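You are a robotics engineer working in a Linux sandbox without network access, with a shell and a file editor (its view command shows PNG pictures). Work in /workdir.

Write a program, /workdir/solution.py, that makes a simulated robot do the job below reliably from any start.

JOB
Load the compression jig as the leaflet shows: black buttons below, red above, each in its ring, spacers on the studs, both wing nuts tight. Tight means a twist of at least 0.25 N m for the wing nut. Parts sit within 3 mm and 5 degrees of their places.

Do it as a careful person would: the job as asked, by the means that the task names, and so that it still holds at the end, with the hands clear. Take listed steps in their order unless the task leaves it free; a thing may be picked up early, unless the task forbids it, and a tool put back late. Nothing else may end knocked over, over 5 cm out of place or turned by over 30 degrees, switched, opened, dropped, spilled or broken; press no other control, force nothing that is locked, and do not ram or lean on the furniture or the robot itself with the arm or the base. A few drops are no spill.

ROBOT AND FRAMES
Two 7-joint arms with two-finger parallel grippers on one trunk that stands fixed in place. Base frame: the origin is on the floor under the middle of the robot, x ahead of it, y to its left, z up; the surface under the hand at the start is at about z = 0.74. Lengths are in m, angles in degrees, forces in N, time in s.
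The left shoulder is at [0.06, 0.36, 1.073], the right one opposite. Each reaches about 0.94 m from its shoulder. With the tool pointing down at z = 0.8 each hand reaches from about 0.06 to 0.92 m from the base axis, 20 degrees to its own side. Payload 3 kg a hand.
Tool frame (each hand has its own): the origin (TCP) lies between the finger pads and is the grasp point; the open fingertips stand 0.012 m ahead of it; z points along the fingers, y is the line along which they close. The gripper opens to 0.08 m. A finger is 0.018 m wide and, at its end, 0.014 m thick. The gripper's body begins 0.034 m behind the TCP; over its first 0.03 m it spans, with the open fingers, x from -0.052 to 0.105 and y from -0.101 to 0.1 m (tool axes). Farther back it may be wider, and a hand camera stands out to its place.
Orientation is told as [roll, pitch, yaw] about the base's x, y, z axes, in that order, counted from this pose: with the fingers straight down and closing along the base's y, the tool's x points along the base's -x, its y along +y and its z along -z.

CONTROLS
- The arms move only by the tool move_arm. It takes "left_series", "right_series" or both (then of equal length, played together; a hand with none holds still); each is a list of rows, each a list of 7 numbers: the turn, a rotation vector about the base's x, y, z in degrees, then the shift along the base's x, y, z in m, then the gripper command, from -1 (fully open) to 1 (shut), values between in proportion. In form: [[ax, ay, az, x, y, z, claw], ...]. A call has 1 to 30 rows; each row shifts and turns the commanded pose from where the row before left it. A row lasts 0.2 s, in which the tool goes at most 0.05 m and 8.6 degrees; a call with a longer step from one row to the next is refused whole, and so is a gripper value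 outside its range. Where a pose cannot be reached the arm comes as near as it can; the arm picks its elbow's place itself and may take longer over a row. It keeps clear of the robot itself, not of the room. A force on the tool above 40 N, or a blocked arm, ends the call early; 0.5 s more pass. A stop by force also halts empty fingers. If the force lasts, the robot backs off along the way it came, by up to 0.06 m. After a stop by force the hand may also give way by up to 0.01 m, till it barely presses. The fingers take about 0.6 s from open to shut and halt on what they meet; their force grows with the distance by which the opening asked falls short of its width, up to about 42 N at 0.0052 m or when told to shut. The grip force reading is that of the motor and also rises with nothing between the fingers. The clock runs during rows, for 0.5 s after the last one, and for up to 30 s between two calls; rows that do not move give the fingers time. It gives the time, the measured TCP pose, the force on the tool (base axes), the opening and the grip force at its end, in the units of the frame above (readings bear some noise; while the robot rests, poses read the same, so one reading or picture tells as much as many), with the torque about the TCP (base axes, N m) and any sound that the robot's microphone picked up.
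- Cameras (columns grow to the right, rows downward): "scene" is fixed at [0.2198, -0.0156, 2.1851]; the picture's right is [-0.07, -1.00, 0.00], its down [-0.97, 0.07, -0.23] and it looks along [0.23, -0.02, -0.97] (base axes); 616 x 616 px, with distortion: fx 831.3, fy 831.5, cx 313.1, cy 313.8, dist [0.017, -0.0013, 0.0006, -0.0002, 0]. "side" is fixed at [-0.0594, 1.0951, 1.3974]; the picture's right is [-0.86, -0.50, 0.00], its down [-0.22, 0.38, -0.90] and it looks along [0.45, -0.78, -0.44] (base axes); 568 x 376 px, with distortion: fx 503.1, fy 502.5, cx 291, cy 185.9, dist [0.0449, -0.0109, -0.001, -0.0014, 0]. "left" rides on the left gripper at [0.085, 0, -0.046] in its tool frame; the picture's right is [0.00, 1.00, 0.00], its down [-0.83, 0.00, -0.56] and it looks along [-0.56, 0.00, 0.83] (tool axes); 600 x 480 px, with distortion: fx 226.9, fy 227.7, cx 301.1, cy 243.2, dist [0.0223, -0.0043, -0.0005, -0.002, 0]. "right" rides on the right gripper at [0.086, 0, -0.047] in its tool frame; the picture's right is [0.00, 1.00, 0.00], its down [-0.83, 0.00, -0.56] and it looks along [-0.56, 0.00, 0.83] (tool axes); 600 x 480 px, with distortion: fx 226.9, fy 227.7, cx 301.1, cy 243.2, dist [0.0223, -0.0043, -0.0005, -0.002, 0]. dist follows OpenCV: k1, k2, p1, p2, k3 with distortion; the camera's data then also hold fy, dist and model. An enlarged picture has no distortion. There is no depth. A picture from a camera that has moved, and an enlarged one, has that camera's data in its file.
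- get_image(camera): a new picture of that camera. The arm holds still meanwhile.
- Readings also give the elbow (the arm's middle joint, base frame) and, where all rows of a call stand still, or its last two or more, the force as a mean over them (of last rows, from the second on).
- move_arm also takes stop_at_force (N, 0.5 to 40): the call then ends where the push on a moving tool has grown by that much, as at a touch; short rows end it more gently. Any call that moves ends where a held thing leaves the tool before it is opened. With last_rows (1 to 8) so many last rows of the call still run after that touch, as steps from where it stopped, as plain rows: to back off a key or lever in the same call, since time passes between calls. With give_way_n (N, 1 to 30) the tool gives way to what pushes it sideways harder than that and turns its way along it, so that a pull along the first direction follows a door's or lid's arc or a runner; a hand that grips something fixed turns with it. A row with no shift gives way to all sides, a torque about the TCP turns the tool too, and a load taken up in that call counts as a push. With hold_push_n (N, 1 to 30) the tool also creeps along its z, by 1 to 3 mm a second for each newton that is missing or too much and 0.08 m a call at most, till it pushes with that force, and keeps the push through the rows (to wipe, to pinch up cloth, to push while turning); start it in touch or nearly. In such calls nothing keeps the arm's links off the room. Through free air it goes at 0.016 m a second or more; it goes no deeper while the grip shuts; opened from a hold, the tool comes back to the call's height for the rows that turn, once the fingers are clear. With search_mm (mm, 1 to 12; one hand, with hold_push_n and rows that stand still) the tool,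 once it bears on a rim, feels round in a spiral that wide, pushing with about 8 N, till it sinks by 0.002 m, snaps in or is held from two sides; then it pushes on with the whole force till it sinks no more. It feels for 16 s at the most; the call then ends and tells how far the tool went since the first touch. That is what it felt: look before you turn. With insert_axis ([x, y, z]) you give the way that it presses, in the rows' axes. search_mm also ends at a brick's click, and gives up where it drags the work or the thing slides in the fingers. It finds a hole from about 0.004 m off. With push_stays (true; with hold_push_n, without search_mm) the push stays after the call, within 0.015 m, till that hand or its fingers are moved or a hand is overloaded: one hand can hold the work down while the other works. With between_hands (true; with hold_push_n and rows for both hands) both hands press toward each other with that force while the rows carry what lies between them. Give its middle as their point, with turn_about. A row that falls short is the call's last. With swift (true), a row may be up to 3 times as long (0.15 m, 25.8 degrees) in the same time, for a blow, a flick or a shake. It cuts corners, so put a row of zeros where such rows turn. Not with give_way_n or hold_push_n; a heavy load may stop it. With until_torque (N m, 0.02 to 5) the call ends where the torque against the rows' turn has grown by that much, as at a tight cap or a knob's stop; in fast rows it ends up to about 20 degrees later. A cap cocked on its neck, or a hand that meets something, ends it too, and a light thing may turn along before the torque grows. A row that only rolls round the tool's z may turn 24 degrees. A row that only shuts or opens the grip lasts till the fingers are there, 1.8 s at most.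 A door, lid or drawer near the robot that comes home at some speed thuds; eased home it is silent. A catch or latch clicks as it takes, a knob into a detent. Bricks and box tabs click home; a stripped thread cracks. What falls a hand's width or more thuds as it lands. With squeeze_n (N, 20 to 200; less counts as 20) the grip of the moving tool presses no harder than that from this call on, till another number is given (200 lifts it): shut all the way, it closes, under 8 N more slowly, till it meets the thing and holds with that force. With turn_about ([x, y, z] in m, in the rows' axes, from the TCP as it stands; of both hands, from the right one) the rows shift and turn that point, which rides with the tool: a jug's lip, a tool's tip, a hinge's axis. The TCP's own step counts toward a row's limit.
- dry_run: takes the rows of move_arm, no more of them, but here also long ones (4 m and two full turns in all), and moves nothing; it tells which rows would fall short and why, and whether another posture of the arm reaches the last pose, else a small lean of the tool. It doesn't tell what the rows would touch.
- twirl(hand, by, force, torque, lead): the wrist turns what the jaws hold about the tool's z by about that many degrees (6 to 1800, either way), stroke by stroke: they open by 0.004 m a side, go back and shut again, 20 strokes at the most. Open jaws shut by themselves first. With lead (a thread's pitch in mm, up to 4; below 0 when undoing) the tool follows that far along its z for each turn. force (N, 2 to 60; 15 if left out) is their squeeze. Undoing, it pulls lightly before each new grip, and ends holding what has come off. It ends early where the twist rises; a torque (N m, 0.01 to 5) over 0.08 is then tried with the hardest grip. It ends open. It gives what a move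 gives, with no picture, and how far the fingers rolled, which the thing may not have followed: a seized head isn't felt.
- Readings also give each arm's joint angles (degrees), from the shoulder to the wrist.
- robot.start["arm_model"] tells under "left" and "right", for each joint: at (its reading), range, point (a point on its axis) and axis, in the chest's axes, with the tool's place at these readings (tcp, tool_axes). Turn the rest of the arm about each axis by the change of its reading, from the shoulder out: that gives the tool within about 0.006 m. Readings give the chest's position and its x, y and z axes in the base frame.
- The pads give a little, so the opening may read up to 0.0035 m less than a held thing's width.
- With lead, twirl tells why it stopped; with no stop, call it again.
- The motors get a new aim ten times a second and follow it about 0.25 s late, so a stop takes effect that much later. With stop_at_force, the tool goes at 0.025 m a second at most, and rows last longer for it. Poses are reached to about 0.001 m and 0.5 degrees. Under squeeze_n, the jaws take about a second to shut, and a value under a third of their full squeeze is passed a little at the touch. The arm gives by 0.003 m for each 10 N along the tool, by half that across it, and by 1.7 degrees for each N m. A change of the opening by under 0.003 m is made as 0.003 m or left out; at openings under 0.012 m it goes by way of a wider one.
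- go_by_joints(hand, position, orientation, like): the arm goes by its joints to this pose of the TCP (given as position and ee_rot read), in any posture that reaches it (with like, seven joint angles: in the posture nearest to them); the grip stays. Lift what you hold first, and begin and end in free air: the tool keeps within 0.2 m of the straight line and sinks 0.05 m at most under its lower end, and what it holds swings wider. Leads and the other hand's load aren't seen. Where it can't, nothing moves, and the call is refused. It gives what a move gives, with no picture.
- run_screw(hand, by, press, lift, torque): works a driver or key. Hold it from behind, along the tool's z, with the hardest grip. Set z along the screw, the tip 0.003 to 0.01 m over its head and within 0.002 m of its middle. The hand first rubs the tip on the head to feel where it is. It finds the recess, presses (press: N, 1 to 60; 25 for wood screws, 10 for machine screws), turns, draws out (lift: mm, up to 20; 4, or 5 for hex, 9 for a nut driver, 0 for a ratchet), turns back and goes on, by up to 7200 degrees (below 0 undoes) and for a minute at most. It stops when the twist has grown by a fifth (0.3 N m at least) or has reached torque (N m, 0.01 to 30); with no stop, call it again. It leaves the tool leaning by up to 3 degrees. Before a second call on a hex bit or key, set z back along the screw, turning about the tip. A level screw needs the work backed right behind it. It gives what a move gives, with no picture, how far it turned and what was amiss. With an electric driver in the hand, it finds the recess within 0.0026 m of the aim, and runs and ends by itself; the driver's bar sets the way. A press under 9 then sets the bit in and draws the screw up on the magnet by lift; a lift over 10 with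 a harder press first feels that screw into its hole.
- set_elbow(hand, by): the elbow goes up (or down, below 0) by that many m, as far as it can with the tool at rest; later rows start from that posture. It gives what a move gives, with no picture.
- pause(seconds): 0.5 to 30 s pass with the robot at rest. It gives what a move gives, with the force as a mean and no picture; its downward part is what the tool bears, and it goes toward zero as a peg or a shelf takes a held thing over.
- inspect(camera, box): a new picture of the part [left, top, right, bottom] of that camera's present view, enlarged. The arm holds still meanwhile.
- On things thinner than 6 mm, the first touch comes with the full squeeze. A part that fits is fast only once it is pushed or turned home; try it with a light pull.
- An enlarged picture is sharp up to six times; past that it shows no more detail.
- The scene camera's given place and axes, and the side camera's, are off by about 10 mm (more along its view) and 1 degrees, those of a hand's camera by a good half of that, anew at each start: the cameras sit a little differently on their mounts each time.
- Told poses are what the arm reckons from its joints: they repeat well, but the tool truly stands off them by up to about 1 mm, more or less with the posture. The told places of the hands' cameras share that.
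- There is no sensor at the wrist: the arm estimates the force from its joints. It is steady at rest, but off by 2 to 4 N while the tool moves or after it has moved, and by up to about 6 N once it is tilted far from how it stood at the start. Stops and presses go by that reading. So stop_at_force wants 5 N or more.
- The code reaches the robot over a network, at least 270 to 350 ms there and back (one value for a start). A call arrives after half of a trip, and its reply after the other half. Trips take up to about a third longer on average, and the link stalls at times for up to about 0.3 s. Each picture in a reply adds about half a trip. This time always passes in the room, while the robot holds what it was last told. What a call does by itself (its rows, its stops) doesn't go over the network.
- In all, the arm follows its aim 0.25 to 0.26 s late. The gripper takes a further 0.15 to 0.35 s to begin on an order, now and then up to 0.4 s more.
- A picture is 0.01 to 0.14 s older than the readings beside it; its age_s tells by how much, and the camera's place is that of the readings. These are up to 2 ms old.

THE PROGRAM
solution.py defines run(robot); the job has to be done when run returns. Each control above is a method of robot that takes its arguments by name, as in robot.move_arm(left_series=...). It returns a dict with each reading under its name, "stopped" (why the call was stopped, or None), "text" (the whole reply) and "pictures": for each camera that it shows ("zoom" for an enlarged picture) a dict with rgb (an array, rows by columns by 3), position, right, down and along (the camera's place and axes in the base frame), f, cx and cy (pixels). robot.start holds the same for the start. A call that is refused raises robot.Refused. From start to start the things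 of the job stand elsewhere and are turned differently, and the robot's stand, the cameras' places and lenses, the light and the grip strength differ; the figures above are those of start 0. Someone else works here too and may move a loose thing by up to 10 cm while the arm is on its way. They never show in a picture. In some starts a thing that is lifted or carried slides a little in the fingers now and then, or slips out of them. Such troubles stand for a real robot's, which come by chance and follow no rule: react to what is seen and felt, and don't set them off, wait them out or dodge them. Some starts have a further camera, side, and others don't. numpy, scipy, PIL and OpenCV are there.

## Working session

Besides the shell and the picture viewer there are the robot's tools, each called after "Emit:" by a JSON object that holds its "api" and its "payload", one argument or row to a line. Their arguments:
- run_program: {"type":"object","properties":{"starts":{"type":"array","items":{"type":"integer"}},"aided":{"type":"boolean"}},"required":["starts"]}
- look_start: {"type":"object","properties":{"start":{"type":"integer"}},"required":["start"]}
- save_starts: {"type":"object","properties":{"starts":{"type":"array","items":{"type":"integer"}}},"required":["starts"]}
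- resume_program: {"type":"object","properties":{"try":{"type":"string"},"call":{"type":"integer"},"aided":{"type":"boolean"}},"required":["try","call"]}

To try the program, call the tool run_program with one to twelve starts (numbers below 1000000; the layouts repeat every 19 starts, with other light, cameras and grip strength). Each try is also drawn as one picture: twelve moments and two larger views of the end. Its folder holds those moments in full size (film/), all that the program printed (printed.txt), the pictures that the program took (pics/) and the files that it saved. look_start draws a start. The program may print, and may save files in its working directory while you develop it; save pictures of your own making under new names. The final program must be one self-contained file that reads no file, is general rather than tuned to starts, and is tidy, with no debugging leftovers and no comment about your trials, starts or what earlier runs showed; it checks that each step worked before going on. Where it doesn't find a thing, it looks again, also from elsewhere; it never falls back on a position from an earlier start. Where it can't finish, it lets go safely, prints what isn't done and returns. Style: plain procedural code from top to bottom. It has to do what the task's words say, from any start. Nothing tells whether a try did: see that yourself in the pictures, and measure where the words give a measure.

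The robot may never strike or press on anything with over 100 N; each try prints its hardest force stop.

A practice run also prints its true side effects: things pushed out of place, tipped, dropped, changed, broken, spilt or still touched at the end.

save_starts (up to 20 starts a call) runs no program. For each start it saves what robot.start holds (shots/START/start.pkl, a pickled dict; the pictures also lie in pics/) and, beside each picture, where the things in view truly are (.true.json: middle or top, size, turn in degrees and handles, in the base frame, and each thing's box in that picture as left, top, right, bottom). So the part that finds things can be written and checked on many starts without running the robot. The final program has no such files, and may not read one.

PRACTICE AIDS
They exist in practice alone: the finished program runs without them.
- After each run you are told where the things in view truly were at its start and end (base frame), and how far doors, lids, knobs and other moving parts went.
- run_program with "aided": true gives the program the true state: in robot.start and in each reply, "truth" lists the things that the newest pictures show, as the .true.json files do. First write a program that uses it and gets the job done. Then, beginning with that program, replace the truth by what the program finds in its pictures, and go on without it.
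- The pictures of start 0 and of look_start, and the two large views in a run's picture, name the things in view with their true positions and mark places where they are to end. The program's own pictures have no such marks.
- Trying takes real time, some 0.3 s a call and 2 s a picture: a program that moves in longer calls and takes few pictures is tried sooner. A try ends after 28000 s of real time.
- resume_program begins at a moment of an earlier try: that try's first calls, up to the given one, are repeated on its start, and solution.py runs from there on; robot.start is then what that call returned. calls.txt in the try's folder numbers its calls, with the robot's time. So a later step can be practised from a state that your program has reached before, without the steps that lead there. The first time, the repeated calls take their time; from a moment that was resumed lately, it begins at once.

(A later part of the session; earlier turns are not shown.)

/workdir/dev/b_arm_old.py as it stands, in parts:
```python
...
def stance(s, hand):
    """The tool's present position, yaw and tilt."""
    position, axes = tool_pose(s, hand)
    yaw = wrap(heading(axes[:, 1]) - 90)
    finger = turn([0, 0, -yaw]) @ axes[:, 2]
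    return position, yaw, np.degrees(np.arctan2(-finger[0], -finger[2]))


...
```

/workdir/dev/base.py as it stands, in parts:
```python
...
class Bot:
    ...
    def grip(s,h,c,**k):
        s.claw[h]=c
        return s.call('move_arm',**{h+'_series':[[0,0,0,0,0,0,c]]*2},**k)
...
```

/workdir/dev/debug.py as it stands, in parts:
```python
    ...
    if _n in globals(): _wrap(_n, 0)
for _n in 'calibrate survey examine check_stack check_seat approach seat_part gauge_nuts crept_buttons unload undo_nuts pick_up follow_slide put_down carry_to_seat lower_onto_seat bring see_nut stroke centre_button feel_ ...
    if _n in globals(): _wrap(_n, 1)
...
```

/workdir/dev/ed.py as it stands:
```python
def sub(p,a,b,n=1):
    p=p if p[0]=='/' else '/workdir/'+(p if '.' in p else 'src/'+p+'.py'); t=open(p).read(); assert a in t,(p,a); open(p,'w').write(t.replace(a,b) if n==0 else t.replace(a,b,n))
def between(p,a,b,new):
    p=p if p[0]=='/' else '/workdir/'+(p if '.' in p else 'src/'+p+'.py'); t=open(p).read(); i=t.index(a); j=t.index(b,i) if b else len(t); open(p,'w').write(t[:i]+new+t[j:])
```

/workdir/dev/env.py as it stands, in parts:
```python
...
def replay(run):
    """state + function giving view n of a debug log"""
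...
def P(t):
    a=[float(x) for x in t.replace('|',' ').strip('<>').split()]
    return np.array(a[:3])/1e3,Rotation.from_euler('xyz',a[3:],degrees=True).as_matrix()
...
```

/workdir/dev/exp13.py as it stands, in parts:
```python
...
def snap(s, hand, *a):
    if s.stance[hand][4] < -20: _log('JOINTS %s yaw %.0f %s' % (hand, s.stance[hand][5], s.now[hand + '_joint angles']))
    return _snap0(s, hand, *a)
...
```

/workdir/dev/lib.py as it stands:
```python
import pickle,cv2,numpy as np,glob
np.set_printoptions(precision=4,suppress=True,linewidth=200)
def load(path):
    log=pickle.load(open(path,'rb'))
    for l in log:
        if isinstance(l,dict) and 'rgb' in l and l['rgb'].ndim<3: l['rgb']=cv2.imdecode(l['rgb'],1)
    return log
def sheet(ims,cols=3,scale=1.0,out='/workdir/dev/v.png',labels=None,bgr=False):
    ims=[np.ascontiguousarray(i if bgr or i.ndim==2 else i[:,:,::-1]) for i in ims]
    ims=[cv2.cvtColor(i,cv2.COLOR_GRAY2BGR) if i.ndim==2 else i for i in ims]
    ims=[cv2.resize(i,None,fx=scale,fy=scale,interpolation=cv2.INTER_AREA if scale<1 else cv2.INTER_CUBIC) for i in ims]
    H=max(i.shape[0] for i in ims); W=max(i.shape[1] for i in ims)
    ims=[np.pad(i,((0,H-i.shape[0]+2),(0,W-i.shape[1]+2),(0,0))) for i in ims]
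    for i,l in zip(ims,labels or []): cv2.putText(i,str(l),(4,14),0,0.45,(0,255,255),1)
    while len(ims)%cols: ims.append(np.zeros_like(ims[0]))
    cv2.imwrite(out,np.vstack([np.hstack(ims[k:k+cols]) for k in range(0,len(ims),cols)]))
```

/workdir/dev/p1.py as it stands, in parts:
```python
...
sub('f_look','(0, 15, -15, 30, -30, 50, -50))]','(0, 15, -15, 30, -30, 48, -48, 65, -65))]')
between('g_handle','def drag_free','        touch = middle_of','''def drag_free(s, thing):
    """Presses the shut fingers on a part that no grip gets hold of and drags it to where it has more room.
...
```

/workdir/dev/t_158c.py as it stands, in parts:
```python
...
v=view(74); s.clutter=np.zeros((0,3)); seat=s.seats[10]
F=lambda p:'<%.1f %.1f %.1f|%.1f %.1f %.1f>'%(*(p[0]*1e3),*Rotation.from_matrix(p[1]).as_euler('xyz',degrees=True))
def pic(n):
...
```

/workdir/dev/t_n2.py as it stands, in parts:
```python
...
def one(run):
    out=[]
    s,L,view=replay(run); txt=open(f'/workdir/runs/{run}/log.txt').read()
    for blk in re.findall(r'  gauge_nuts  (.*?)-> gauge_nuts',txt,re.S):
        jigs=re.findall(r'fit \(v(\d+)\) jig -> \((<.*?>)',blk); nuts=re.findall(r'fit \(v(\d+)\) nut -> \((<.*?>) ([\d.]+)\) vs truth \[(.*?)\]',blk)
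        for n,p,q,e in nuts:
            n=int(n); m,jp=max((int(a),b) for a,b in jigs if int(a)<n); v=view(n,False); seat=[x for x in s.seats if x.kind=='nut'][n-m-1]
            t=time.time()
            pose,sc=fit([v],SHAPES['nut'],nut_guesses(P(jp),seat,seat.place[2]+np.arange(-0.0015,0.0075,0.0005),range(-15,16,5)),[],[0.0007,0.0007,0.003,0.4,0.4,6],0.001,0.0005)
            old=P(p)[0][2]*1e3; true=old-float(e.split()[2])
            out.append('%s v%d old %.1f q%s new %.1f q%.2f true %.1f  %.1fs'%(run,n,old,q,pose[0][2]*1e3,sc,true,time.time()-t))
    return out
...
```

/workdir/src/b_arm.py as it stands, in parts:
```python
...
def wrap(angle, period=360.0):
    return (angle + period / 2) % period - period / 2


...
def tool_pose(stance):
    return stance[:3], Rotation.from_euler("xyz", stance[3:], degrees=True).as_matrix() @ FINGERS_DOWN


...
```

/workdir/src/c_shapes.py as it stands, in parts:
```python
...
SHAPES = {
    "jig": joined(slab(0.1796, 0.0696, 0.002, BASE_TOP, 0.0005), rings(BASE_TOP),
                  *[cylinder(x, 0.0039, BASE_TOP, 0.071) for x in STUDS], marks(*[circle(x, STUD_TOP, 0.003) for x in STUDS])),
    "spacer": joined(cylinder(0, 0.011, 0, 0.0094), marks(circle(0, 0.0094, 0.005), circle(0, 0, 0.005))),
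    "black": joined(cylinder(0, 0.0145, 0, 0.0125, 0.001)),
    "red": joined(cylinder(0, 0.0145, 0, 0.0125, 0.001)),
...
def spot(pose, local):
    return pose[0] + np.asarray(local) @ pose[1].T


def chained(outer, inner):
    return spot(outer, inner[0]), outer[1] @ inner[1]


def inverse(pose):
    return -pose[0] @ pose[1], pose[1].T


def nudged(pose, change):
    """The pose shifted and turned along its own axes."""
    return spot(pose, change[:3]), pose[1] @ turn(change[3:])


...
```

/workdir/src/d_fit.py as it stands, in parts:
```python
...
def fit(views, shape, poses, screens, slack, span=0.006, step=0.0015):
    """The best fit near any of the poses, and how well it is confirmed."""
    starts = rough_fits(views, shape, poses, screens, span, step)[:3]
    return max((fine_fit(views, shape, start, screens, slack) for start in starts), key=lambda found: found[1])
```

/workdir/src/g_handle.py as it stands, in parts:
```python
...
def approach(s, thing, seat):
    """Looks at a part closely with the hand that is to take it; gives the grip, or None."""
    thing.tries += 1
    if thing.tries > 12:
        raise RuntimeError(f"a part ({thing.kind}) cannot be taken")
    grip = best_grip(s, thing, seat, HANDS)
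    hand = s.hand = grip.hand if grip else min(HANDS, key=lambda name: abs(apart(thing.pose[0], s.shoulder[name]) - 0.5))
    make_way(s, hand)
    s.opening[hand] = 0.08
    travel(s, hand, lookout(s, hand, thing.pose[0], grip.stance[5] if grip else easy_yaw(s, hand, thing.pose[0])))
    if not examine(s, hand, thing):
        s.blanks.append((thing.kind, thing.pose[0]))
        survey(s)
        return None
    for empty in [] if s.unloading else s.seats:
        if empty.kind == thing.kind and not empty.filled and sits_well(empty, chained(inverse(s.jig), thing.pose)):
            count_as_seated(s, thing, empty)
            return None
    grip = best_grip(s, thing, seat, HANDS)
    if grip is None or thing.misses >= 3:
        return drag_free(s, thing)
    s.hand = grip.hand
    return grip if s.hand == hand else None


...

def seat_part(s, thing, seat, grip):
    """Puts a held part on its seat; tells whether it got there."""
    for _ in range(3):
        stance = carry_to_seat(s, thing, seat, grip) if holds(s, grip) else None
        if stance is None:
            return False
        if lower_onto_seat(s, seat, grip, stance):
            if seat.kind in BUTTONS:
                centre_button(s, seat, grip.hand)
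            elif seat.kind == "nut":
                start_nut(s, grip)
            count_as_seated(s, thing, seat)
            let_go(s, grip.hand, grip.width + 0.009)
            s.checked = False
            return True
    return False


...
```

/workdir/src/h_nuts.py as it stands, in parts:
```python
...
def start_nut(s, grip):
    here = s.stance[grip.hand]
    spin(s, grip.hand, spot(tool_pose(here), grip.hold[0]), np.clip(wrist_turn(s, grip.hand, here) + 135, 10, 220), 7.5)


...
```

```bash
cd /workdir; grep -v "^ *move [lr] .*off[^F]*$" runs/062_start167/log.txt | grep "TRIAL\|AFTER\|fit.* nut \|follow_slide True\|follow_slide False\|STOP\|search\|lower_onto_seat [TF]\|SOUND\|Error" | sed 's/^ *//; s/move . \[[^]]*\] stop_at_force=/sf/; s/ the push on the tool had changed by as much a//' | cut -c1-175 | head -130
```

```text
TRIAL 0
fit (v8) nut -> (<572.3 -52.7 740.0|-0.0 0.0 62.6> 0.918) vs truth [1.3 2.3 0.5] tilt 0 yaw -117.0
fit (v9) nut -> (<716.9 67.7 843.1|-0.0 -0.0 -149.6> 0.793) vs truth [-2.1 -0.3  1.6] tilt 0 yaw 30.0
fit (v9) nut -> (<716.9 67.7 843.1|-0.0 -4.8 -149.7> 0.806) vs truth [-1.3  0.1  1.6] tilt 0 yaw 30.0
-> follow_slide True hold <-0.0 0.8 11.7|-180.0 0.0 0.1> TRUE [-2.  -0.   2.8] tilt 0
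sf8-> STOP1 the force on the tool changed by as much as w off -0.3 -0.3 -13.1|0.1 at [719.9 68.6 825.1|0.1 0.1 30.2] w17.4 F[0.8, -0.7, -0.4] M0.05
search-> STOP2 it sank and bears again, or is held from two  at [718.7 68.2 818.6|-0.4 -0.2 30.0] w16.2 F[1.4, -2.2, 1.0] M0.04
sf8-> STOP2 the force on the tool changed by as much as w off -0.2 0.3 -6.7|0.4 at [718.9 68.1 818.7|-0.4 -0.2 30.1] w16.2 F[0.8, -1.8, 0.5] M-0.01
-> lower_onto_seat True
AFTER
fit (v11) nut -> (<718.3 69.1 803.5|0.1 0.0 -151.4> 0.52) vs truth [-3.7  0.2 -3. ] tilt 32 yaw 5.0
fit (v11) nut -> (<718.4 69.0 801.9|0.3 -6.3 -151.8> 0.592) vs truth [-2.7  0.6 -4.6] tilt 32 yaw 5.0
-> follow_slide True hold <-0.0 1.0 15.2|-180.0 0.0 1.5> TRUE [-3.2 -1.   1.7] tilt 32
TRIAL 3.6
fit (v12) nut -> (<657.7 160.8 740.0|0.0 0.0 -25.3> 0.894) vs truth [0.7 1.8 0.5] tilt 0 yaw -25.0
fit (v13) nut -> (<718.7 69.6 840.8|0.0 -0.0 30.1> 0.613) vs truth [-3.3 -0.4 -0.7] tilt 0 yaw 30.0
fit (v13) nut -> (<718.8 69.7 843.8|-0.0 5.9 30.0> 0.747) vs truth [-2.3  0.3  2.2] tilt 0 yaw 30.0
-> follow_slide True hold <0.0 0.8 14.2|180.0 0.0 179.9> TRUE [-3.  -0.5  3. ] tilt 0
sf8-> STOP1 the force on the tool changed by as much as w off -0.9 0.4 -13.0|0.3 at [720.7 68.2 825.7|-0.1 -0.3 29.8] w17.1 F[0.6, -1.3, 0.9] M0.0
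search-> STOP2 it sank and bears again, or is held from two  at [716.7 67.2 818.8|-0.2 -0.6 29.8] w17.4 F[1.3, 0.2, 1.6] M0.09
sf8-> STOP2 the force on the tool changed by as much as w off 0.0 0.0 -6.3|0.5 at [716.7 67.2 819.0|-0.2 -0.5 29.8] w17.4 F[1.2, 0.0, 0.8] M0.09
-> lower_onto_seat True
AFTER
fit (v15) nut -> (<716.2 68.0 807.2|-0.1 -0.1 28.7> 0.716) vs truth [-5.8 -1.   0.7] tilt 30 yaw 26.0
fit (v15) nut -> (<716.2 68.0 803.6|-0.2 5.9 29.1> 0.609) vs truth [-4.8 -0.5 -2.9] tilt 30 yaw 26.0
-> follow_slide True hold <0.0 0.9 11.7|180.0 -0.0 -178.8> TRUE [-5.5 -1.1  2. ] tilt 30
sf8-> STOP2 the force on the tool changed by as much as w off -0.8 0.2 -1.2|0.4 at [660.8 159.8 755.7|-0.1 -0.4 -3.7] w17.4 F[1.4, 1.1, 2.4] M0.15
TRIAL -3.6
fit (v16) nut -> (<660.9 161.3 740.0|0.0 0.0 -8.3> 0.866) vs truth [0.9 2.3 0.5] tilt 0 yaw -10.0
fit (v17) nut -> (<719.4 69.3 839.5|0.1 -0.0 29.6> 0.824) vs truth [ 3.4  3.3 -1. ] tilt 0 yaw 29.0
fit (v17) nut -> (<719.4 69.3 839.3|0.1 -5.6 29.3> 0.802) vs truth [ 2.5  2.7 -1.3] tilt 0 yaw 29.0
-> follow_slide True hold <0.0 0.2 15.4|-180.0 0.0 -179.6> TRUE [ 4.6 -1.   3.9] tilt 0
sf8-> STOP2 the force on the tool changed by as much as w off -2.1 -0.7 -5.9|0.1 at [721.5 69.7 819.8|0.0 -0.1 30.5] w17.1 F[0.9, 1.3, 1.1] M-0.02
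-> lower_onto_seat True
AFTER
fit (v19) nut -> (<721.2 69.6 805.8|0.0 -0.0 31.1> 0.694) vs truth [ 3.2  2.6 -0.7] tilt 0 yaw 28.0
fit (v19) nut -> (<721.3 69.5 805.9|-0.1 -4.6 31.2> 0.626) vs truth [ 2.6  2.1 -0.6] tilt 0 yaw 28.0
-> follow_slide True hold <0.0 0.5 14.0|-180.0 0.0 179.4> TRUE [ 4.1 -0.   2.8] tilt 0
ODDSTOP @60 t657 stopped in row 3 (left hand): the held thing left the tool; the commanded pose is now the measured one [450.3 -599.6 1050.9|0.1 0.0 13.4] [702.5 96.9 855.2|0.
move l [660.0 160.0 766.5|0.0 0.0 -3.4] -> STOP3 the held thing left the tool off -42.5 63.1 -88.7|23.7 at [702.5 96.9 855.2|0.1 -0.3 20.3] w0.0 F[1.4, -0.5, 0.9] M0.1
TRIAL 0
fit (v26) nut -> (<724.0 -68.9 799.0|-0.0 -0.0 156.3> 0.367) vs truth [  10.  -137.9   -7.5] tilt 0 yaw 29.0
fit (v26 v27) nut -> (<722.4 -59.7 791.4|89.1 15.3 90.4> 0.609) vs truth [  18.9 -128.6  -25.5] tilt 0 yaw 29.0
fit (v34) nut -> (<721.4 70.4 799.0|-0.0 -0.0 33.6> 0.563) vs truth [ 7.4  1.4 -7.5] tilt 0 yaw 29.0
fit (v34 v35) nut -> (<714.7 70.5 806.2|0.0 0.7 28.8> 0.939) vs truth [ 0.8  1.6 -0.3] tilt 0 yaw 29.0
fit (v36) nut -> (<817.6 -192.7 740.0|-0.0 -0.0 33.2> 0.814) vs truth [-0.4 -0.7  0.5] tilt 0 yaw -147.0
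fit (v37) nut -> (<714.1 68.3 841.2|-0.1 0.0 120.8> 0.867) vs truth [ 0.  -0.7 -0.3] tilt 0 yaw -59.0
fit (v37) nut -> (<714.1 68.4 841.2|-0.1 3.4 120.6> 0.83) vs truth [-0.3 -0.1 -0.3] tilt 0 yaw -59.0
-> follow_slide True hold <-0.0 0.2 13.8|180.0 0.0 -179.3> TRUE [-0.6 -0.1  3. ] tilt 0
ODDSTOP @108 t772 stopped in row 3 (right hand): the force on the tool passed its limit at 40 N (the readings are from after the stop); the commanded pose is now the me [714.3
move r [714.2 68.1 831.8|0.0 0.0 122.3] -> STOP3 the force on the tool passed its limit at 40  off -0.1 -0.1 -8.0|0.2 at [714.3 68.2 839.8|-0.2 0.1 122.2] w17.1 F[1.6, 1.0, 1.
-> lower_onto_seat False
AFTER
fit (v39) nut -> (<714.1 68.0 826.1|-0.0 -0.0 121.7> 0.897) vs truth [ 0.  -1.   0.6] tilt 0 yaw -58.0
fit (v39) nut -> (<714.0 68.0 826.2|-0.0 3.2 121.6> 0.831) vs truth [-0.3 -0.5  0.7] tilt 0 yaw -58.0
-> follow_slide True hold <-0.0 0.2 13.7|180.0 0.0 -179.4> TRUE [-0.8 -0.2 22.8] tilt 0
TRIAL 3
fit (v40) nut -> (<600.0 63.2 740.0|0.0 -0.0 122.7> 0.846) vs truth [0.  2.2 0.5] tilt 0 yaw -58.0
fit (v41) nut -> (<714.4 67.6 842.7|0.1 0.0 -147.7> 0.774) vs truth [-2.6 -2.4  2.2] tilt 1 yaw 31.0
fit (v41) nut -> (<714.2 67.9 842.2|0.0 -4.7 -147.7> 0.741) vs truth [-2.  -1.6  1.7] tilt 1 yaw 31.0
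-> follow_slide True hold <0.1 -0.4 12.2|180.0 0.0 19.3> TRUE [-3.4 -1.   3.9] tilt 1
-> lower_onto_seat False
AFTER
fit (v43) nut -> (<715.1 69.0 822.6|0.1 0.1 -148.5> 0.609) vs truth [-1.9 -1.  -2.9] tilt 15 yaw 28.0
fit (v43) nut -> (<715.1 68.9 819.7|0.1 6.0 -148.3> 0.639) vs truth [-2.8 -1.7 -5.9] tilt 15 yaw 28.0
-> follow_slide True hold <0.0 -0.1 14.0|180.0 0.0 19.4> TRUE [ 0.7  0.8 19.6] tilt 0
TRIAL -3
fit (v50) nut -> (<666.4 163.8 740.0|-0.0 -0.0 157.5> 0.877) vs truth [0.4 1.8 0.5] tilt 0 yaw -23.0
fit (v51) nut -> (<713.8 68.1 839.7|0.0 0.1 -118.7> 0.907) vs truth [ 1.7  3.1 -0.8] tilt 0 yaw 61.0
fit (v51) nut -> (<713.8 68.1 840.0|0.0 3.3 -118.5> 0.882) vs truth [ 1.5  2.5 -0.5] tilt 0 yaw 61.0
-> follow_slide True hold <0.0 -0.4 15.2|180.0 -0.0 0.3> TRUE [ 3.6 -0.4  3.9] tilt 0
sf8-> STOP1 the force on the tool changed by as much as w off -0.6 0.0 -21.2|0.3 at [715.4 70.2 834.9|-0.3 -0.2 61.8] w17.1 F[1.6, 1.0, -0.5] M-0.01
search-> STOP2 it sank and bears again, or is held from two  at [716.0 69.7 834.9|0.3 -0.1 61.7] w17.1 F[0.4, 1.5, 0.2] M-0.09
sf8-> STOP1 the force on the tool changed by as much as w off 0.0 0.4 -21.2|0.3 at [716.0 69.7 834.9|0.3 -0.1 61.7] w17.1 F[1.1, 1.3, -0.1] M-0.04
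search-> STOP2 it sank and bears again, or is held from two  at [716.0 69.7 834.8|0.3 -0.1 61.6] w17.1 F[1.0, 2.0, -0.1] M-0.01
sf8-> STOP1 the force on the tool changed by as much as w off 0.0 0.3 -21.1|0.3 at [716.0 69.7 834.8|0.3 -0.1 61.7] w17.1 F[1.0, 2.3, -1.5] M-0.05
-> lower_onto_seat False
AFTER
fit (v53) nut -> (<716.4 69.7 820.5|-0.1 0.0 -119.1> 0.908) vs truth [ 1.4  2.7 -0. ] tilt 0 yaw 61.0
fit (v53) nut -> (<716.3 69.7 818.7|-0.1 -11.3 -118.5> 0.811) vs truth [ 2.3  4.5 -2. ] tilt 0 yaw 61.0
-> follow_slide True hold <0.0 -0.4 14.3|180.0 -0.1 1.0> TRUE [ 1.7  1.3 17.8] tilt 0
TRIAL 0
fit (v54) nut -> (<599.2 60.2 740.0|0.0 -0.0 -154.9> 0.902) vs truth [0.2 2.2 0.5] tilt 0 yaw 26.0
fit (v55) nut -> (<714.9 70.2 841.1|0.0 0.0 -118.0> 0.918) vs truth [ 0.9  1.2 -0.4] tilt 0 yaw 63.0
fit (v55) nut -> (<714.9 70.2 840.6|-0.0 -4.2 -117.9> 0.837) vs truth [ 1.3  1.9 -1. ] tilt 0 yaw 63.0
-> follow_slide True hold <0.0 0.2 13.9|-180.0 -0.0 -0.4> TRUE [1.4 0.4 3. ] tilt 0
sf8-> STOP1 the force on the tool changed by as much as w off -0.2 0.1 -19.5|0.2 at [715.6 70.0 831.9|0.2 0.1 61.1] w17.4 F[-0.4, 0.2, -2.5] M0.05
search-> STOP2 it sank and bears again, or is held from two  at [715.0 69.3 830.8|-0.5 -0.1 61.3] w17.4 F[-1.3, -0.6, -1.9] M0.0
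sf8-> STOP1 the force on the tool changed by as much as w off 0.4 0.7 -18.3|0.5 at [715.0 69.2 830.7|-0.5 -0.1 61.3] w17.4 F[-0.5, -0.3, -2.2] M0.02
search-> STOP2 it sank and bears again, or is held from two  at [714.0 69.5 830.8|-1.1 -0.3 61.3] w17.4 F[-0.3, 0.4, -1.6] M0.02
sf8-> STOP1 the force on the tool changed by as much as w off -0.1 0.4 -18.3|0.8 at [714.1 69.3 830.7|-0.8 -0.3 61.3] w17.4 F[0.3, 1.0, -1.6] M0.04
-> lower_onto_seat False
AFTER
fit (v57) nut -> (<714.7 69.3 818.7|0.8 0.1 -117.9> 0.791) vs truth [ 0.5  2.4 -1.8] tilt 4 yaw 62.0
fit (v57) nut -> (<714.6 69.4 819.3|0.8 -5.7 -118.6> 0.751) vs truth [ 1.   3.4 -1.2] tilt 4 yaw 62.0
-> follow_slide True hold <-0.0 -0.6 12.0|180.0 -0.0 -0.8> TRUE [ 1.1  0.8 13.7] tilt 0
TRIAL 4.5
fit (v58) nut -> (<600.1 60.4 740.0|0.0 -0.0 -153.3> 0.88) vs truth [1.1 2.4 0.5] tilt 0 yaw 27.0
fit (v59) nut -> (<715.3 70.2 843.2|0.0 -0.0 -118.0> 0.792) vs truth [-1.7 -2.8  2.7] tilt 1 yaw 63.0
fit (v59) nut -> (<715.3 70.2 843.2|0.0 -4.8 -118.1> 0.831) vs truth [-1.3 -2.   2.7] tilt 1 yaw 63.0
-> follow_slide True hold <0.0 -0.1 11.7|180.0 -0.0 -0.4> TRUE [-3.3 -0.3  3.9] tilt 1
sf8-> STOP1 the force on the tool changed by as much as w off -0.3 1.2 -22.0|0.4 at [714.4 69.2 834.0|-0.4 0.0 61.5] w17.1 F[0.7, 0.0, -0.2] M-0.07
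search-> STOP2 it sank and bears again, or is held from two  at [712.5 68.9 833.5|-0.3 -0.2 61.5] w17.1 F[-3.3, -0.1, -0.2] M-0.07
sf8-> STOP1 the force on the tool changed by as much as w off -0.3 0.2 -21.2|0.3 at [712.8 68.9 833.2|-0.3 -0.2 61.5] w17.1 F[-3.5, 1.1, 1.4] M-0.05
search-> STOP2 it sank and bears again, or is held from two  at [711.4 68.7 832.2|-1.3 -0.7 61.7] w17.4 F[-1.7, 1.0, 2.4] M-0.06
sf8-> STOP1 the force on the tool changed by as much as w off -0.1 0.3 -20.2|1.3 at [711.5 68.7 832.2|-1.3 -0.7 61.6] w17.4 F[-0.6, 1.6, 1.5] M-0.07
-> lower_onto_seat False
AFTER
fit (v61) nut -> (<711.8 68.8 820.3|1.3 0.2 -117.1> 0.622) vs truth [ 0.6  1.9 -1.2] tilt 38 yaw 54.0
fit (v61) nut -> (<711.8 68.8 818.3|1.3 -6.6 -118.2> 0.622) vs truth [ 1.1  3.  -3.3] tilt 38 yaw 54.0
-> follow_slide True hold <0.0 -0.1 11.9|-180.0 -0.0 -1.2> TRUE [ 0.2  0.7 15.2] tilt 0
TRIAL -4.5
fit (v62) nut -> (<607.9 64.2 740.0|0.0 0.0 17.2> 0.652) vs truth [0.9 2.2 0.5] tilt 0 yaw 21.0
fit (v63) nut -> (<714.4 70.2 838.5|0.0 -0.1 64.2> 0.73) vs truth [ 3.4  5.2 -2. ] tilt 0 yaw 65.0
fit (v63) nut -> (<714.3 70.2 838.9|0.2 12.1 62.7> 0.625) vs truth [ 4.4  7.2 -1.8] tilt 0 yaw 65.0
-> follow_slide True hold <0.0 -0.3 16.4|-180.0 0.0 177.8> TRUE [6.2 0.2 3.9] tilt 0
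sf8-> STOP1 the force on the tool changed by as much as w off -1.2 -0.3 -16.2|0.5 at [712.8 71.2 831.1|-0.5 -0.1 60.9] w16.2 F[2.0, -0.1, -0.2] M-0.08
search-> STOP2 it sank and bears again, or is held from two  at [714.4 73.4 829.8|-0.1 0.3 59.3] w16.2 F[1.8, 0.6, -0.1] M-0.05
sf8-> STOP1 the force on the tool changed by as much as w off -0.2 0.2 -14.9|1.6 at [714.6 73.2 829.8|-0.2 0.2 59.3] w16.2 F[1.1, 0.6, -1.0] M-0.1
search-> STOP2 it sank and bears again, or is held from two  at [712.7 72.2 829.7|-0.6 0.1 59.7] w16.2 F[1.6, 1.1, -0.2] M0.01
sf8-> STOP1 the force on the tool changed by as much as w off -0.2 0.1 -14.7|1.4 at [712.9 72.1 829.6|-0.7 0.0 59.5] w16.2 F[1.4, 0.9, -0.9] M-0.01
-> lower_onto_seat False
AFTER
fit (v65) nut -> (<712.5 72.3 804.9|-0.1 0.0 62.0> 0.608) vs truth [ 2.4  3.3 -1.6] tilt 0 yaw 31.0
fit (v65) nut -> (<713.0 72.0 807.2|-0.1 -6.1 61.0> 0.529) vs truth [2.4 2.1 0.6] tilt 0 yaw 31.0
-> follow_slide True hold <0.0 0.4 24.7|-180.0 0.0 177.5> TRUE [ 4.1  0.8 12.6] tilt 0
TRIAL 2.2
fit (v66) nut -> (<591.9 77.0 740.0|0.0 0.0 44.6> 0.791) vs truth [0.9 2.  0.5] tilt 0 yaw 47.0
fit (v67) nut -> (<711.7 70.6 840.0|-0.1 0.0 79.3> 0.861) vs truth [0.7 0.6 1.5] tilt 0 yaw 80.0
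fit (v67) nut -> (<712.0 70.6 839.7|0.0 3.1 79.7> 0.831) vs truth [1.1 1.2 1.2] tilt 0 yaw 80.0
```

```bash
cd /workdir && sed -n '/TRIAL 0/,/TRIAL -3.6/p' runs/062_start167/log.txt | head -62 | cut -c1-230; python3 - <<'E'
import sys; sys.path.insert(0,'/workdir/dev')
from env import *
L=load('/workdir/runs/062_start167/log.pkl')
for n in (8,9,11): print(n,L[n]['read']['left_joint angles'],L[n]['read']['left_width'],[(t['centre'],t['yaw'],t['tilt']) for t in L[n]['truth'] if t['name'].startswith('wing')])
ims=[cv2.resize(np.asarray(L[n]['rgb'])[...,::-1],(600,480)) for n in (9,11,15,13,19,39)]
cv2.imwrite('/tmp/a.png',np.clip(1.3*np.vstack([np.hstack(ims[:3]),np.hstack(ims[3:])]),0,255).astype('u1'))
E
```

```text
TRIAL 0
approach  nut<576.0 -48.0 740.0|0.0 0.0 0.0> seat(nut -66 None)  @14
  best_grip  nut<576.0 -48.0 740.0|0.0 0.0 0.0> seat(nut -66 None) (right left) -> grip(left [576.0 -48.0 754.0|0.0 0.0 0.0] hold <0.0 0.0 14.0|180.0 0.0 180.0>)
  move l [576.0 -48.0 855.0|0.0 0.0 0.0] -> None off 0.4 -0.4 0.0|0.1
  examine  left nut<576.0 -48.0 740.0|0.0 0.0 0.0>  @15
    fit (v8) nut -> (<572.3 -52.7 740.0|-0.0 0.0 62.6> 0.918) vs truth [1.3 2.3 0.5] tilt 0 yaw -117.0
    colour_agrees v8 nut -> True
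  -> examine True
  best_grip  nut<572.3 -52.7 740.0|-0.0 0.0 62.6> seat(nut -66 None) (right left) -> grip(left [572.3 -52.7 754.0|0.0 0.0 -117.4] hold <-0.0 0.0 14.0|180.0 -0.0 0.0>)
-> approach grip(left [572.3 -52.7 754.0|0.0 0.0 -117.4] hold <-0.0 0.0 14.0|180.0 -0.0 0.0>)
pick_up  nut<572.3 -52.7 740.0|-0.0 0.0 62.6> grip(left [572.3 -52.7 754.0|0.0 0.0 -117.4] hold <-0.0 0.0 14.0|180.0 -0.0 0.0>)  @16
  move l [572.3 -52.7 779.0|0.0 0.0 -117.4] -> None off 0.1 -0.5 -0.2|0.1
  move l [572.3 -52.7 754.0|0.0 0.0 -117.4] stop_at_force=10-> None off -0.2 -0.8 -0.4|0.1 at [572.5 -51.9 754.4|0.0 0.0 -117.5] w30.2 F[-0.1, 0.7, 0.4] M0.11
  set_jaws  left 0 -> 0.0171 at [572.6 -52.0 753.4|0.0 0.0 -117.4] w17.1 F[-0.5, 0.5, 0.7] M0.08
-> pick_up True
carry_to_seat  nut<572.3 -52.7 740.0|-0.0 0.0 62.6> seat(nut -66 None) grip(left [572.3 -52.7 754.0|0.0 0.0 -117.4] hold <-0.0 0.0 14.0|180.0 -0.0 0.0>)  @19
  move l [717.2 66.9 855.0|-0.0 0.0 30.5] -> None off -0.2 -0.4 0.6|0.2
  follow_slide  nut<572.3 -52.7 740.0|-0.0 0.0 62.6> grip(left [572.3 -52.7 754.0|0.0 0.0 -117.4] hold <-0.0 0.0 14.0|180.0 -0.0 0.0>)  @20
    fit (v9) nut -> (<716.9 67.7 843.1|-0.0 -0.0 -149.6> 0.793) vs truth [-2.1 -0.3  1.6] tilt 0 yaw 30.0
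    fit (v9) nut -> (<716.9 67.7 843.1|-0.0 -4.8 -149.7> 0.806) vs truth [-1.3  0.1  1.6] tilt 0 yaw 30.0
  -> follow_slide True hold <-0.0 0.8 11.7|-180.0 0.0 0.1> TRUE [-2.  -0.   2.8] tilt 0
  fit (v10) jig -> (<719.4 2.5 740.1|-0.1 -0.0 -89.9> 0.852) vs truth [1.4 2.5 0.6] tilt 0 yaw -90.0
-> carry_to_seat [719.6 68.3 812.5|0.0 -0.0 30.1]
lower_onto_seat  seat(nut -66 None) grip(left [572.3 -52.7 754.0|0.0 0.0 -117.4] hold <-0.0 0.8 11.7|-180.0 0.0 0.1>) [719.6 68.3 812.5|0.0 -0.0 30.1]  @22
  move l [719.6 68.3 829.7|0.0 -0.0 30.1] -> None off 0.4 -0.7 -0.5|0.1
  move l [719.6 68.3 812.0|0.0 -0.0 30.1] stop_at_force=8-> STOP1 the force on the tool changed by as much as w off -0.3 -0.3 -13.1|0.1 at [719.9 68.6 825.1|0.1 0.1 30.2] w17.4 F[0.8, -0.7, -0.4] M0.05
  feel_for_stud  left nut 0.0013  @24
    search-> STOP2 it sank and bears again, or is held from two  at [718.7 68.2 818.6|-0.4 -0.2 30.0] w16.2 F[1.4, -2.2, 1.0] M0.04
  -> feel_for_stud None
  move l [718.7 68.4 812.0|0.0 -0.0 30.1] stop_at_force=8-> STOP2 the force on the tool changed by as much as w off -0.2 0.3 -6.7|0.4 at [718.9 68.1 818.7|-0.4 -0.2 30.1] w16.2 F[0.8, -1.8, 0.5] M-0.01
-> lower_onto_seat True
AFTER
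follow_slide  nut<572.3 -52.7 740.0|-0.0 0.0 62.6> grip(left [572.3 -52.7 754.0|0.0 0.0 -117.4] hold <-0.0 0.8 11.7|-180.0 0.0 0.1>)  @26
  fit (v11) nut -> (<718.3 69.1 803.5|0.1 0.0 -151.4> 0.52) vs truth [-3.7  0.2 -3. ] tilt 32 yaw 5.0
  fit (v11) nut -> (<718.4 69.0 801.9|0.3 -6.3 -151.8> 0.592) vs truth [-2.7  0.6 -4.6] tilt 32 yaw 5.0
-> follow_slide True hold <-0.0 1.0 15.2|-180.0 0.0 1.5> TRUE [-3.2 -1.   1.7] tilt 32
put_down  nut<572.3 -52.7 740.0|-0.0 0.0 62.6> seat(nut -66 None) grip(left [572.3 -52.7 754.0|0.0 0.0 -117.4] hold <-0.0 1.0 15.2|-180.0 0.0 1.5>)  @27
  stance_at_bare_place  grip(left [572.3 -52.7 754.0|0.0 0.0 -117.4] hold <-0.0 1.0 15.2|-180.0 0.0 1.5>) nut<572.3 -52.7 740.0|-0.0 0.0 62.6> seat(nut -66 None) -> [660.0 160.0 755.2|0.0 0.0 -3.4]
  move l [660.0 160.0 767.2|0.0 0.0 -3.4] -> None off -0.1 0.9 0.8|0.3
  move l [660.0 160.0 755.2|0.0 0.0 -3.4] stop_at_force=8-> None off 0.2 0.4 0.6|0.3 at [659.8 159.6 754.6|-0.2 -0.3 -3.4] w16.2 F[-0.1, -1.1, -0.2] M0.11
  set_jaws  left 0.038 -> 0.0384 at [659.9 159.6 754.6|-0.2 -0.3 -3.4] w38.4 F[0.0, -0.9, -0.2] M0.11
  move l [659.9 159.9 794.9|-0.1 -0.1 -3.4] step=0.03-> None off -0.2 0.2 0.7|0.2
-> put_down True
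TRIAL 3.6
approach  nut<660.0 160.9 740.0|0.0 0.0 175.0> seat(nut -66 None)  @31
  best_grip  nut<660.0 160.9 740.0|0.0 0.0 175.0> seat(nut -66 None) (right left) -> grip(left [660.0 160.9 754.0|0.0 0.0 -5.0] hold <0.0 0.0 14.0|180.0 0.0 -0.0>)
  move l [660.0 160.9 855.0|0.0 0.0 -5.0] -> None off -0.7 -0.4 0.0|0.3
  examine  left nut<660.0 160.9 740.0|0.0 0.0 175.0>  @32
    fit (v12) nut -> (<657.7 160.8 740.0|0.0 0.0 -25.3> 0.894) vs truth [0.7 1.8 0.5] tilt 0 yaw -25.0
    colour_agrees v12 nut -> True
  -> examine True
  best_grip  nut<657.7 160.8 740.0|0.0 0.0 -25.3> seat(nut -66 None) (right left) -> grip(left [657.7 160.8 754.0|0.0 0.0 -25.3] hold <0.0 0.0 14.0|-180.0 -0.0 -180.0>)
-> approach grip(left [657.7 160.8 754.0|0.0 0.0 -25.3] hold <0.0 0.0 14.0|-180.0 -0.0 -180.0>)
pick_up  nut<657.7 160.8 740.0|0.0 0.0 -25.3> grip(left [654.4 162.4 754.0|0.0 0.0 -25.3] hold <0.0 0.0 14.0|-180.0 -0.0 -180.0>)  @33
  move l [654.4 162.4 779.0|0.0 0.0 -25.3] -> None off 0.0 -0.2 -0.8|0.2
  move l [654.4 162.4 754.0|0.0 0.0 -25.3] stop_at_force=10-> None off 0.0 0.4 -0.0|0.2 at [654.4 162.0 754.0|-0.2 0.2 -25.3] w30.5 F[2.5, 0.5, -0.2] M0.0
  set_jaws  left 0 -> 0.0171 at [654.3 162.1 753.9|-0.2 0.2 -25.3] w17.1 F[2.3, 0.5, -0.1] M0.01
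-> pick_up True
carry_to_seat  nut<657.7 160.8 740.0|0.0 0.0 -25.3> seat(nut -66 None) grip(left [654.4 162.4 754.0|0.0 0.0 -25.3] hold <0.0 0.0 14.0|-180.0 -0.0 -180.0>)  @36
  move l [719.3 69.0 855.0|-0.0 -0.0 30.1] -> None off 0.8 -0.0 0.0|0.3
  follow_slide  nut<657.7 160.8 740.0|0.0 0.0 -25.3> grip(left [654.4 162.4 754.0|0.0 0.0 -25.3] hold <0.0 0.0 14.0|-180.0 -0.0 -180.0>)  @37
    fit (v13) nut -> (<718.7 69.6 840.8|0.0 -0.0 30.1> 0.613) vs truth [-3.3 -0.4 -0.7] tilt 0 yaw 30.0
8 [30.5, 34.9, 8.5, 102.3, -7.0, 43.4, 42.7] 0.0798 [([0.571, -0.055, 0.75], -117.0, 0), ([0.818, -0.192, 0.75], -147.0, 0)]
9 [24.3, 44.9, -0.4, 84.0, 0.4, 51.3, 54.1] 0.0171 [([0.719, 0.068, 0.852], 30.0, 0), ([0.818, -0.192, 0.75], -147.0, 0)]
11 [24.2, 48.4, -0.4, 83.8, 0.6, 47.4, 53.6] 0.0162 [([0.722, 0.069, 0.817], 5.0, 32), ([0.818, -0.192, 0.75], -147.0, 0)]
```

View /tmp/a.png

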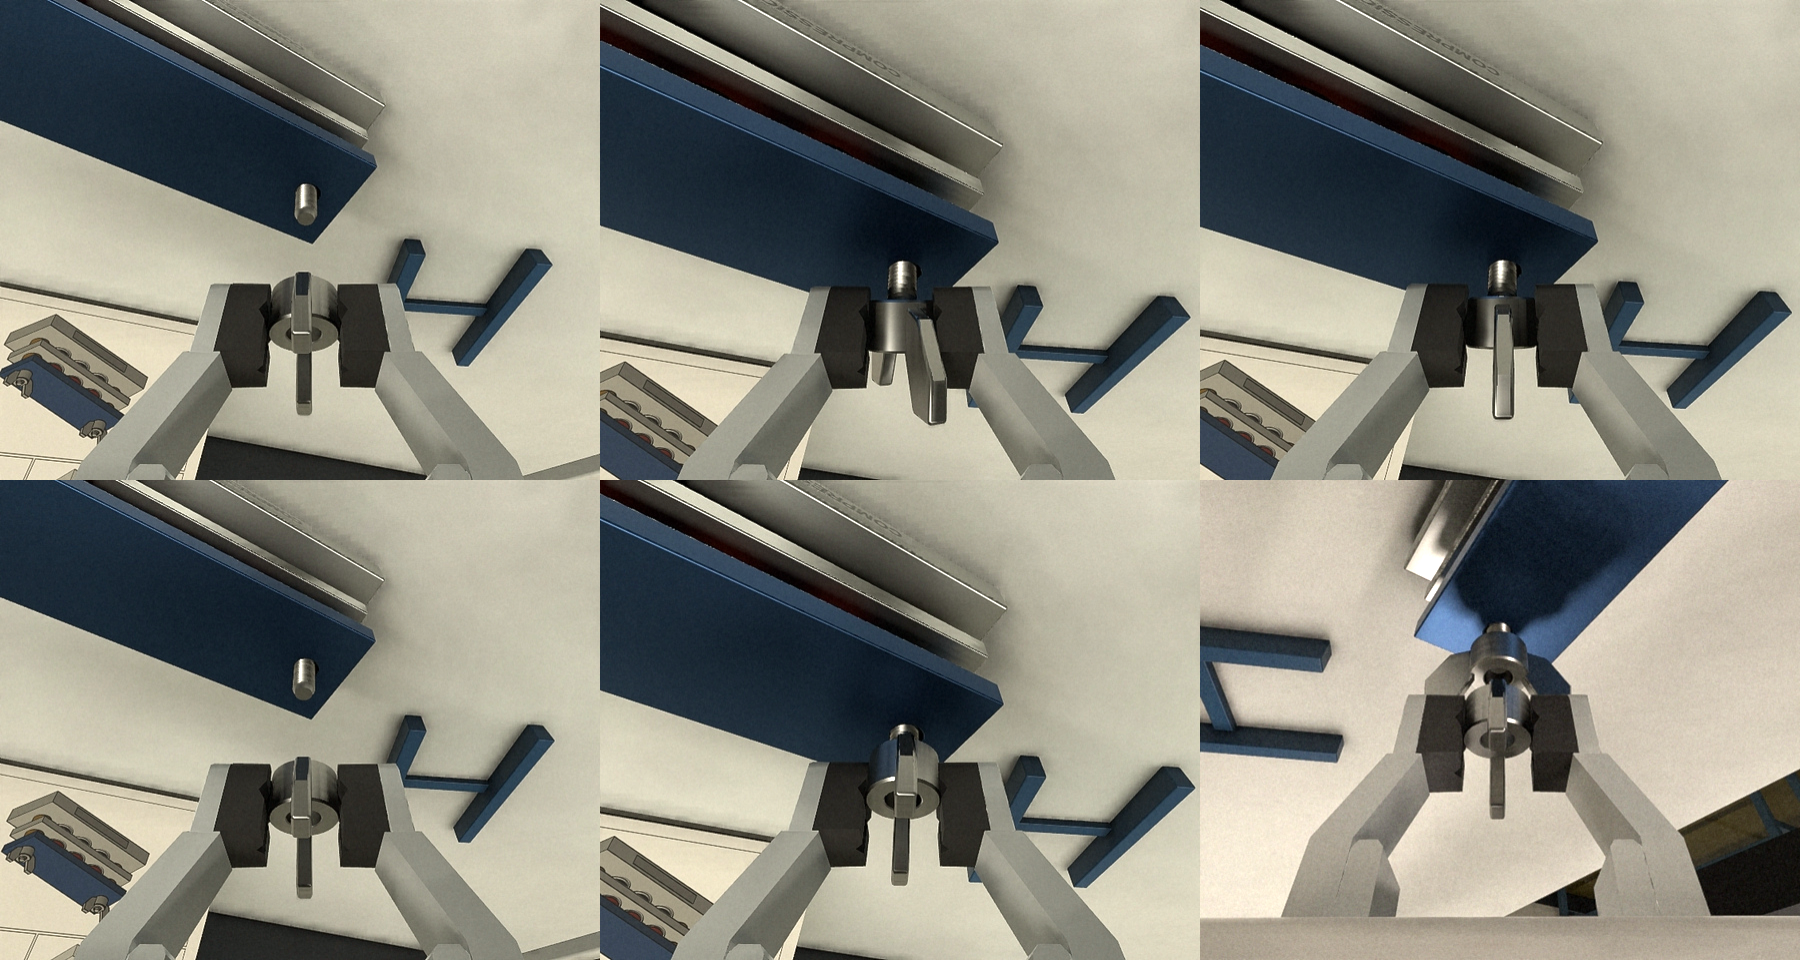

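```bash
cd /workdir/dev && cat > t_167e.py <<'E'
from env import *
import env,time
F=lambda p:'<%.1f %.1f %.1f|%.1f %.1f %.1f>'%(*(p[0]*1e3),*Rotation.from_matrix(p[1]).as_euler('xyz',degrees=True))
s,L,view=replay('062_start167')
for n,before,tag in ((9,0,'up'),(11,0,'TIP32'),(13,180,'up'),(15,180,'TIP30'),(17,180,'up'),(19,180,'seated'),(37,180,'up'),(39,180,'up'),(41,20,'up'),(43,20,'TIP15'),(51,0,'up'),(53,0,'up'),(55,0,'up'),(57,0,'tip4'),(59,0,'up'),(61,0,'TIP38'),(63,180,'up'),(67,0,'up')):
    v=view(n); tool=tool_pose(s.stance[v.hand]); pose=chained(tool,(np.array([0,0,0.014]),Rotation.from_euler('xyz',[180,0,before],degrees=True).as_matrix()))
    t0=time.time(); out=[]
    for tilts in ([0],[-36,-27,-18,18,27,36]):
        g=[nudged(pose,[x,0,z,0,t,a]) for x,z,t,a in product((-0.003,0,0.003),np.arange(-0.004,0.0041,0.002),tilts,(0,-20,20))]
        p,q=fit([v],SHAPES['nut'],g,[],[0.002,0.001,0.003,1,3,3],0.001,0.001); out.append('%s %.2f'%(F(chained(inverse(tool),p)),q))
    print(n,tag,*out,'%.1fs'%(time.time()-t0))
E
python3 t_167e.py; grep -n "^def rough_fits" -A 26 ../src/d_fit.py
```

```text
9 up <-2.4 0.5 12.6|-179.8 0.0 -0.1> 0.91 <-1.9 0.5 18.3|-179.8 28.5 -0.1> 0.66 0.3s
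11 TIP32 <-3.6 0.8 17.4|179.9 -0.6 1.8> 0.55 <-2.3 1.5 10.2|-173.9 25.8 23.3> 0.69 0.3s
13 up <-4.2 0.5 12.5|-179.9 0.1 179.7> 0.87 <-4.1 0.4 18.3|179.9 -28.3 -179.9> 0.70 0.3s
15 TIP30 <-2.3 0.9 11.7|-180.0 0.3 -179.4> 0.65 <-1.2 0.4 9.6|179.1 -26.8 -178.1> 0.83 0.3s
17 up <1.1 0.8 14.7|-179.9 0.8 -179.3> 0.91 <2.3 0.7 11.4|-180.0 -27.2 -179.8> 0.74 0.3s
19 seated <3.5 0.8 12.4|-179.9 -0.1 -177.2> 0.91 <-0.7 0.6 11.8|179.9 -27.4 -179.5> 0.64 0.3s
37 up <-2.9 0.2 15.2|179.9 1.0 -179.5> 0.84 <-1.5 0.1 11.6|-179.7 -26.5 179.3> 0.66 0.3s
39 up <-1.0 0.3 14.2|179.9 0.4 -179.5> 0.87 <-2.2 0.3 12.2|-179.9 -26.8 179.4> 0.69 0.3s
41 up <-4.2 -0.1 14.1|-179.9 0.7 20.6> 0.86 <-1.0 0.4 17.9|172.3 35.3 -3.5> 0.61 0.3s
43 TIP15 <1.3 0.1 9.6|179.9 -0.6 20.8> 0.67 <-4.6 -1.1 9.9|179.8 -17.4 20.7> 0.67 0.3s
51 up <1.1 -0.4 13.8|180.0 -0.2 -0.1> 0.89 <3.9 -0.2 15.9|180.0 -18.7 0.2> 0.74 0.3s
53 up <2.5 -0.1 12.8|179.8 -0.0 0.3> 0.91 <3.2 -0.3 10.2|-180.0 19.4 -0.2> 0.80 0.3s
55 up <-0.7 -0.3 14.2|179.9 0.0 -0.9> 0.90 <-1.6 0.0 12.0|179.9 26.7 -0.4> 0.69 0.3s
57 tip4 <0.8 -0.2 9.4|180.0 -1.3 -0.2> 0.80 <-4.2 -0.2 13.6|-179.9 -36.7 0.0> 0.72 0.3s
59 up <-2.8 -0.3 12.5|179.9 0.2 -0.7> 0.87 <-2.1 -0.5 18.1|179.7 28.3 -0.5> 0.78 0.3s
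61 TIP38 <-2.7 -1.2 11.5|180.0 -0.9 0.2> 0.65 <-3.6 -1.1 10.1|-179.8 34.6 0.6> 0.72 0.3s
63 up <3.8 -0.2 14.3|179.8 0.1 177.2> 0.88 <-4.2 0.6 15.7|179.9 -25.8 179.8> 0.69 0.3s
67 up <-2.7 0.2 16.1|-179.8 -0.1 -22.2> 0.93 <4.4 0.3 10.0|-179.9 27.3 0.1> 0.54 0.3s
105:def rough_fits(views, shape, poses, screens, span, step):
106-    """Tries each pose at level shifts of up to span; gives the shifted poses, best first."""
107-    ticks = np.arange(-round(span / step), round(span / step) + 1) * step
108-    shifts = np.array(list(product(ticks, ticks, [0.0])))
109-    scores = np.zeros((len(poses), len(shifts)))
110-    for view in views:
111-        size = 2 * int(0.4 * step / pixel_size(view, poses[0][0]) + 0.5) + 1
112-        maps = np.array([cv2.blur(cv2.dilate(m, np.ones((size, size))), (3, 3)) for m in edge_strength(view)])
113-        for score, pose in zip(scores, poses):
114-            points, normals, painted = seen_edges(view, shape, pose, screens)
115-            layer = np.round(np.arctan2(normals[:, 1], normals[:, 0]) * 8 / np.pi).astype(int) % 8 + 8 * painted
116-            pixels = project(view, spot(pose, points) + shifts[:, None])
117-            u, v = np.clip(np.round(pixels).astype(int), 0, np.array(maps.shape[:0:-1]) - 1).transpose(2, 0, 1)
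118-            score += (maps[layer, v, u] * in_picture(view, pixels)).sum(1) / (len(points) + 10)
119-    return [(poses[k][0] + shifts[scores[k].argmax()], poses[k][1]) for k in np.argsort(-scores.max(1))]
120-
121-
122-def nearest_edges(view, pixels, normals, painted, reach, line_width):
123-    """For each pixel the offset along its normal to the best edge within reach, and that edge's contrast."""
124-    gap = int(np.clip(round(2 * line_width), 3, 10))
125-    ticks = np.arange(-2 * reach - gap, 2 * reach + gap + 1) / 2
126-    middle = pixels[:, None] + ticks[None, :, None] * normals[:, None]
127-    along = normals[:, None, ::-1] * [1, -1]
128-    profile = sum(sample(view.rgb, middle + k * along) for k in (-1.5, 0, 1.5)) / 3
129-    profile = np.stack([cv2.GaussianBlur(np.ascontiguousarray(profile[..., c]), (7, 1), 1.3) for c in range(3)], -1)
130-    grey = profile.mean(2)
131-    step = np.sqrt(((np.roll(profile, -1, 1) - np.roll(profile, 1, 1)) ** 2).mean(2))
```

```bash
cd /workdir && python3 - <<'E'
import sys; sys.path.insert(0,'/workdir/dev')
from ed import sub
sub('g_handle','''    """Looks at a part closely with the hand that is to take it; gives the grip, or None."""
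''','''    """Looks at a part closely with the hand that is to take it; gives the grip, or None. A nut is looked at again
    if the hand has to turn for it, so that the camera's sideways error falls along the line in which the jaws centre it."""
''')
sub('g_handle','''    s.hand = grip.hand
    return grip if s.hand == hand else None
''','''    s.hand = grip.hand
    turned = thing.kind == "nut" and thing.tries == 1 and abs(wrap(grip.stance[5] - s.stance[hand][5])) > 30
    return grip if s.hand == hand and not turned else None
''')
sub('g_handle','''def seat_part(s, thing, seat, grip):
''','''def nut_has_tipped(s, grip):
    """Whether a held nut has given way in the fingers, as it does where it meets the stud's tip beside its hole."""
    pose, scores = chained(tool_pose(s.stance[grip.hand]), grip.hold), []
    view, slack = snap(s, grip.hand, spot(pose, SHAPES["nut"].skin)), [0.002, 0.001, 0.003, 1, 3, 3]
    for tilts in ([0], (-36, -27, -18, 18, 27, 36)):
        changes = product((-0.003, 0, 0.003), [0], np.linspace(-0.004, 0.004, 5), [0], tilts, (0, -20, 20))
        scores.append(fit([view], SHAPES["nut"], [nudged(pose, change) for change in changes], [], slack, 0.001, 0.001)[1])
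    return scores[1] > scores[0]


def seat_part(s, thing, seat, grip):
''')
sub('g_handle','''            elif seat.kind == "nut":
                start_nut(s, grip)
''','''            elif seat.kind == "nut":
                if thing.tries < 6 and nut_has_tipped(s, grip):
                    return False
                start_nut(s, grip)
''')
sub('dev/debug.py','drag_free level_plate','drag_free level_plate nut_has_tipped')
E
cat > dev/t_167f.py <<'E'
from env import *
import env,re,sys
from multiprocessing import Pool
def one(run):
    T=open(f'/workdir/runs/{run}/log.txt').read()
    M=re.findall(r'follow_slide +nut<.*\n\s*fit \(v(\d+)\).*\n.*\n\s*-> follow_slide True hold (<.*?>)',T)
    if not M: return []
    s,L,view=replay(run); out=[]
    for n,hold in M:
        v=view(int(n)); env.snap=lambda *a:v; q=[]; f=env.fit
        env.fit=lambda *a:(lambda r:q.append(r[1]) or r)(f(*a))
        t=nut_has_tipped(s,SimpleNamespace(hand=v.hand,hold=P(hold))); env.fit=f
        out.append((round(q[0]-q[1],2),round(q[0],2),run,n))
    return out
runs=[f.split('/')[3] for f in sorted(glob.glob('/workdir/runs/05[0369]*/log.pkl'))]
with Pool(4) as p: R=sorted(sum(p.map(one,runs),[]))
print(len(runs),len(R),R[:8],np.percentile([r[0] for r in R],[5,25,50]))
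E
cd dev; nproc; time timeout 150 python3 t_167f.py
```

```text
2
29 92 [(np.float64(0.01), np.float64(0.65), '053_start101', '81'), (np.float64(0.01), np.float64(0.67), '056_start112', '86'), (np.float64(0.04), np.float64(0.73), '053_start112', '95'), (np.float64(0.11), np.float64(0.83), '059_start158', '92'), (np.float64(0.12), np.float64(0.88), '053_start104', '102'), (np.float64(0.14), np.float64(0.83), '056_start110', '104'), (np.float64(0.14), np.float64(0.84), '053_start101', '91'), (np.float64(0.14), np.float64(0.84), '056_start101', '81')] [0.131  0.1875 0.23  ]
real	0m21.484s
user	0m39.802s
sys	0m1.896s
```

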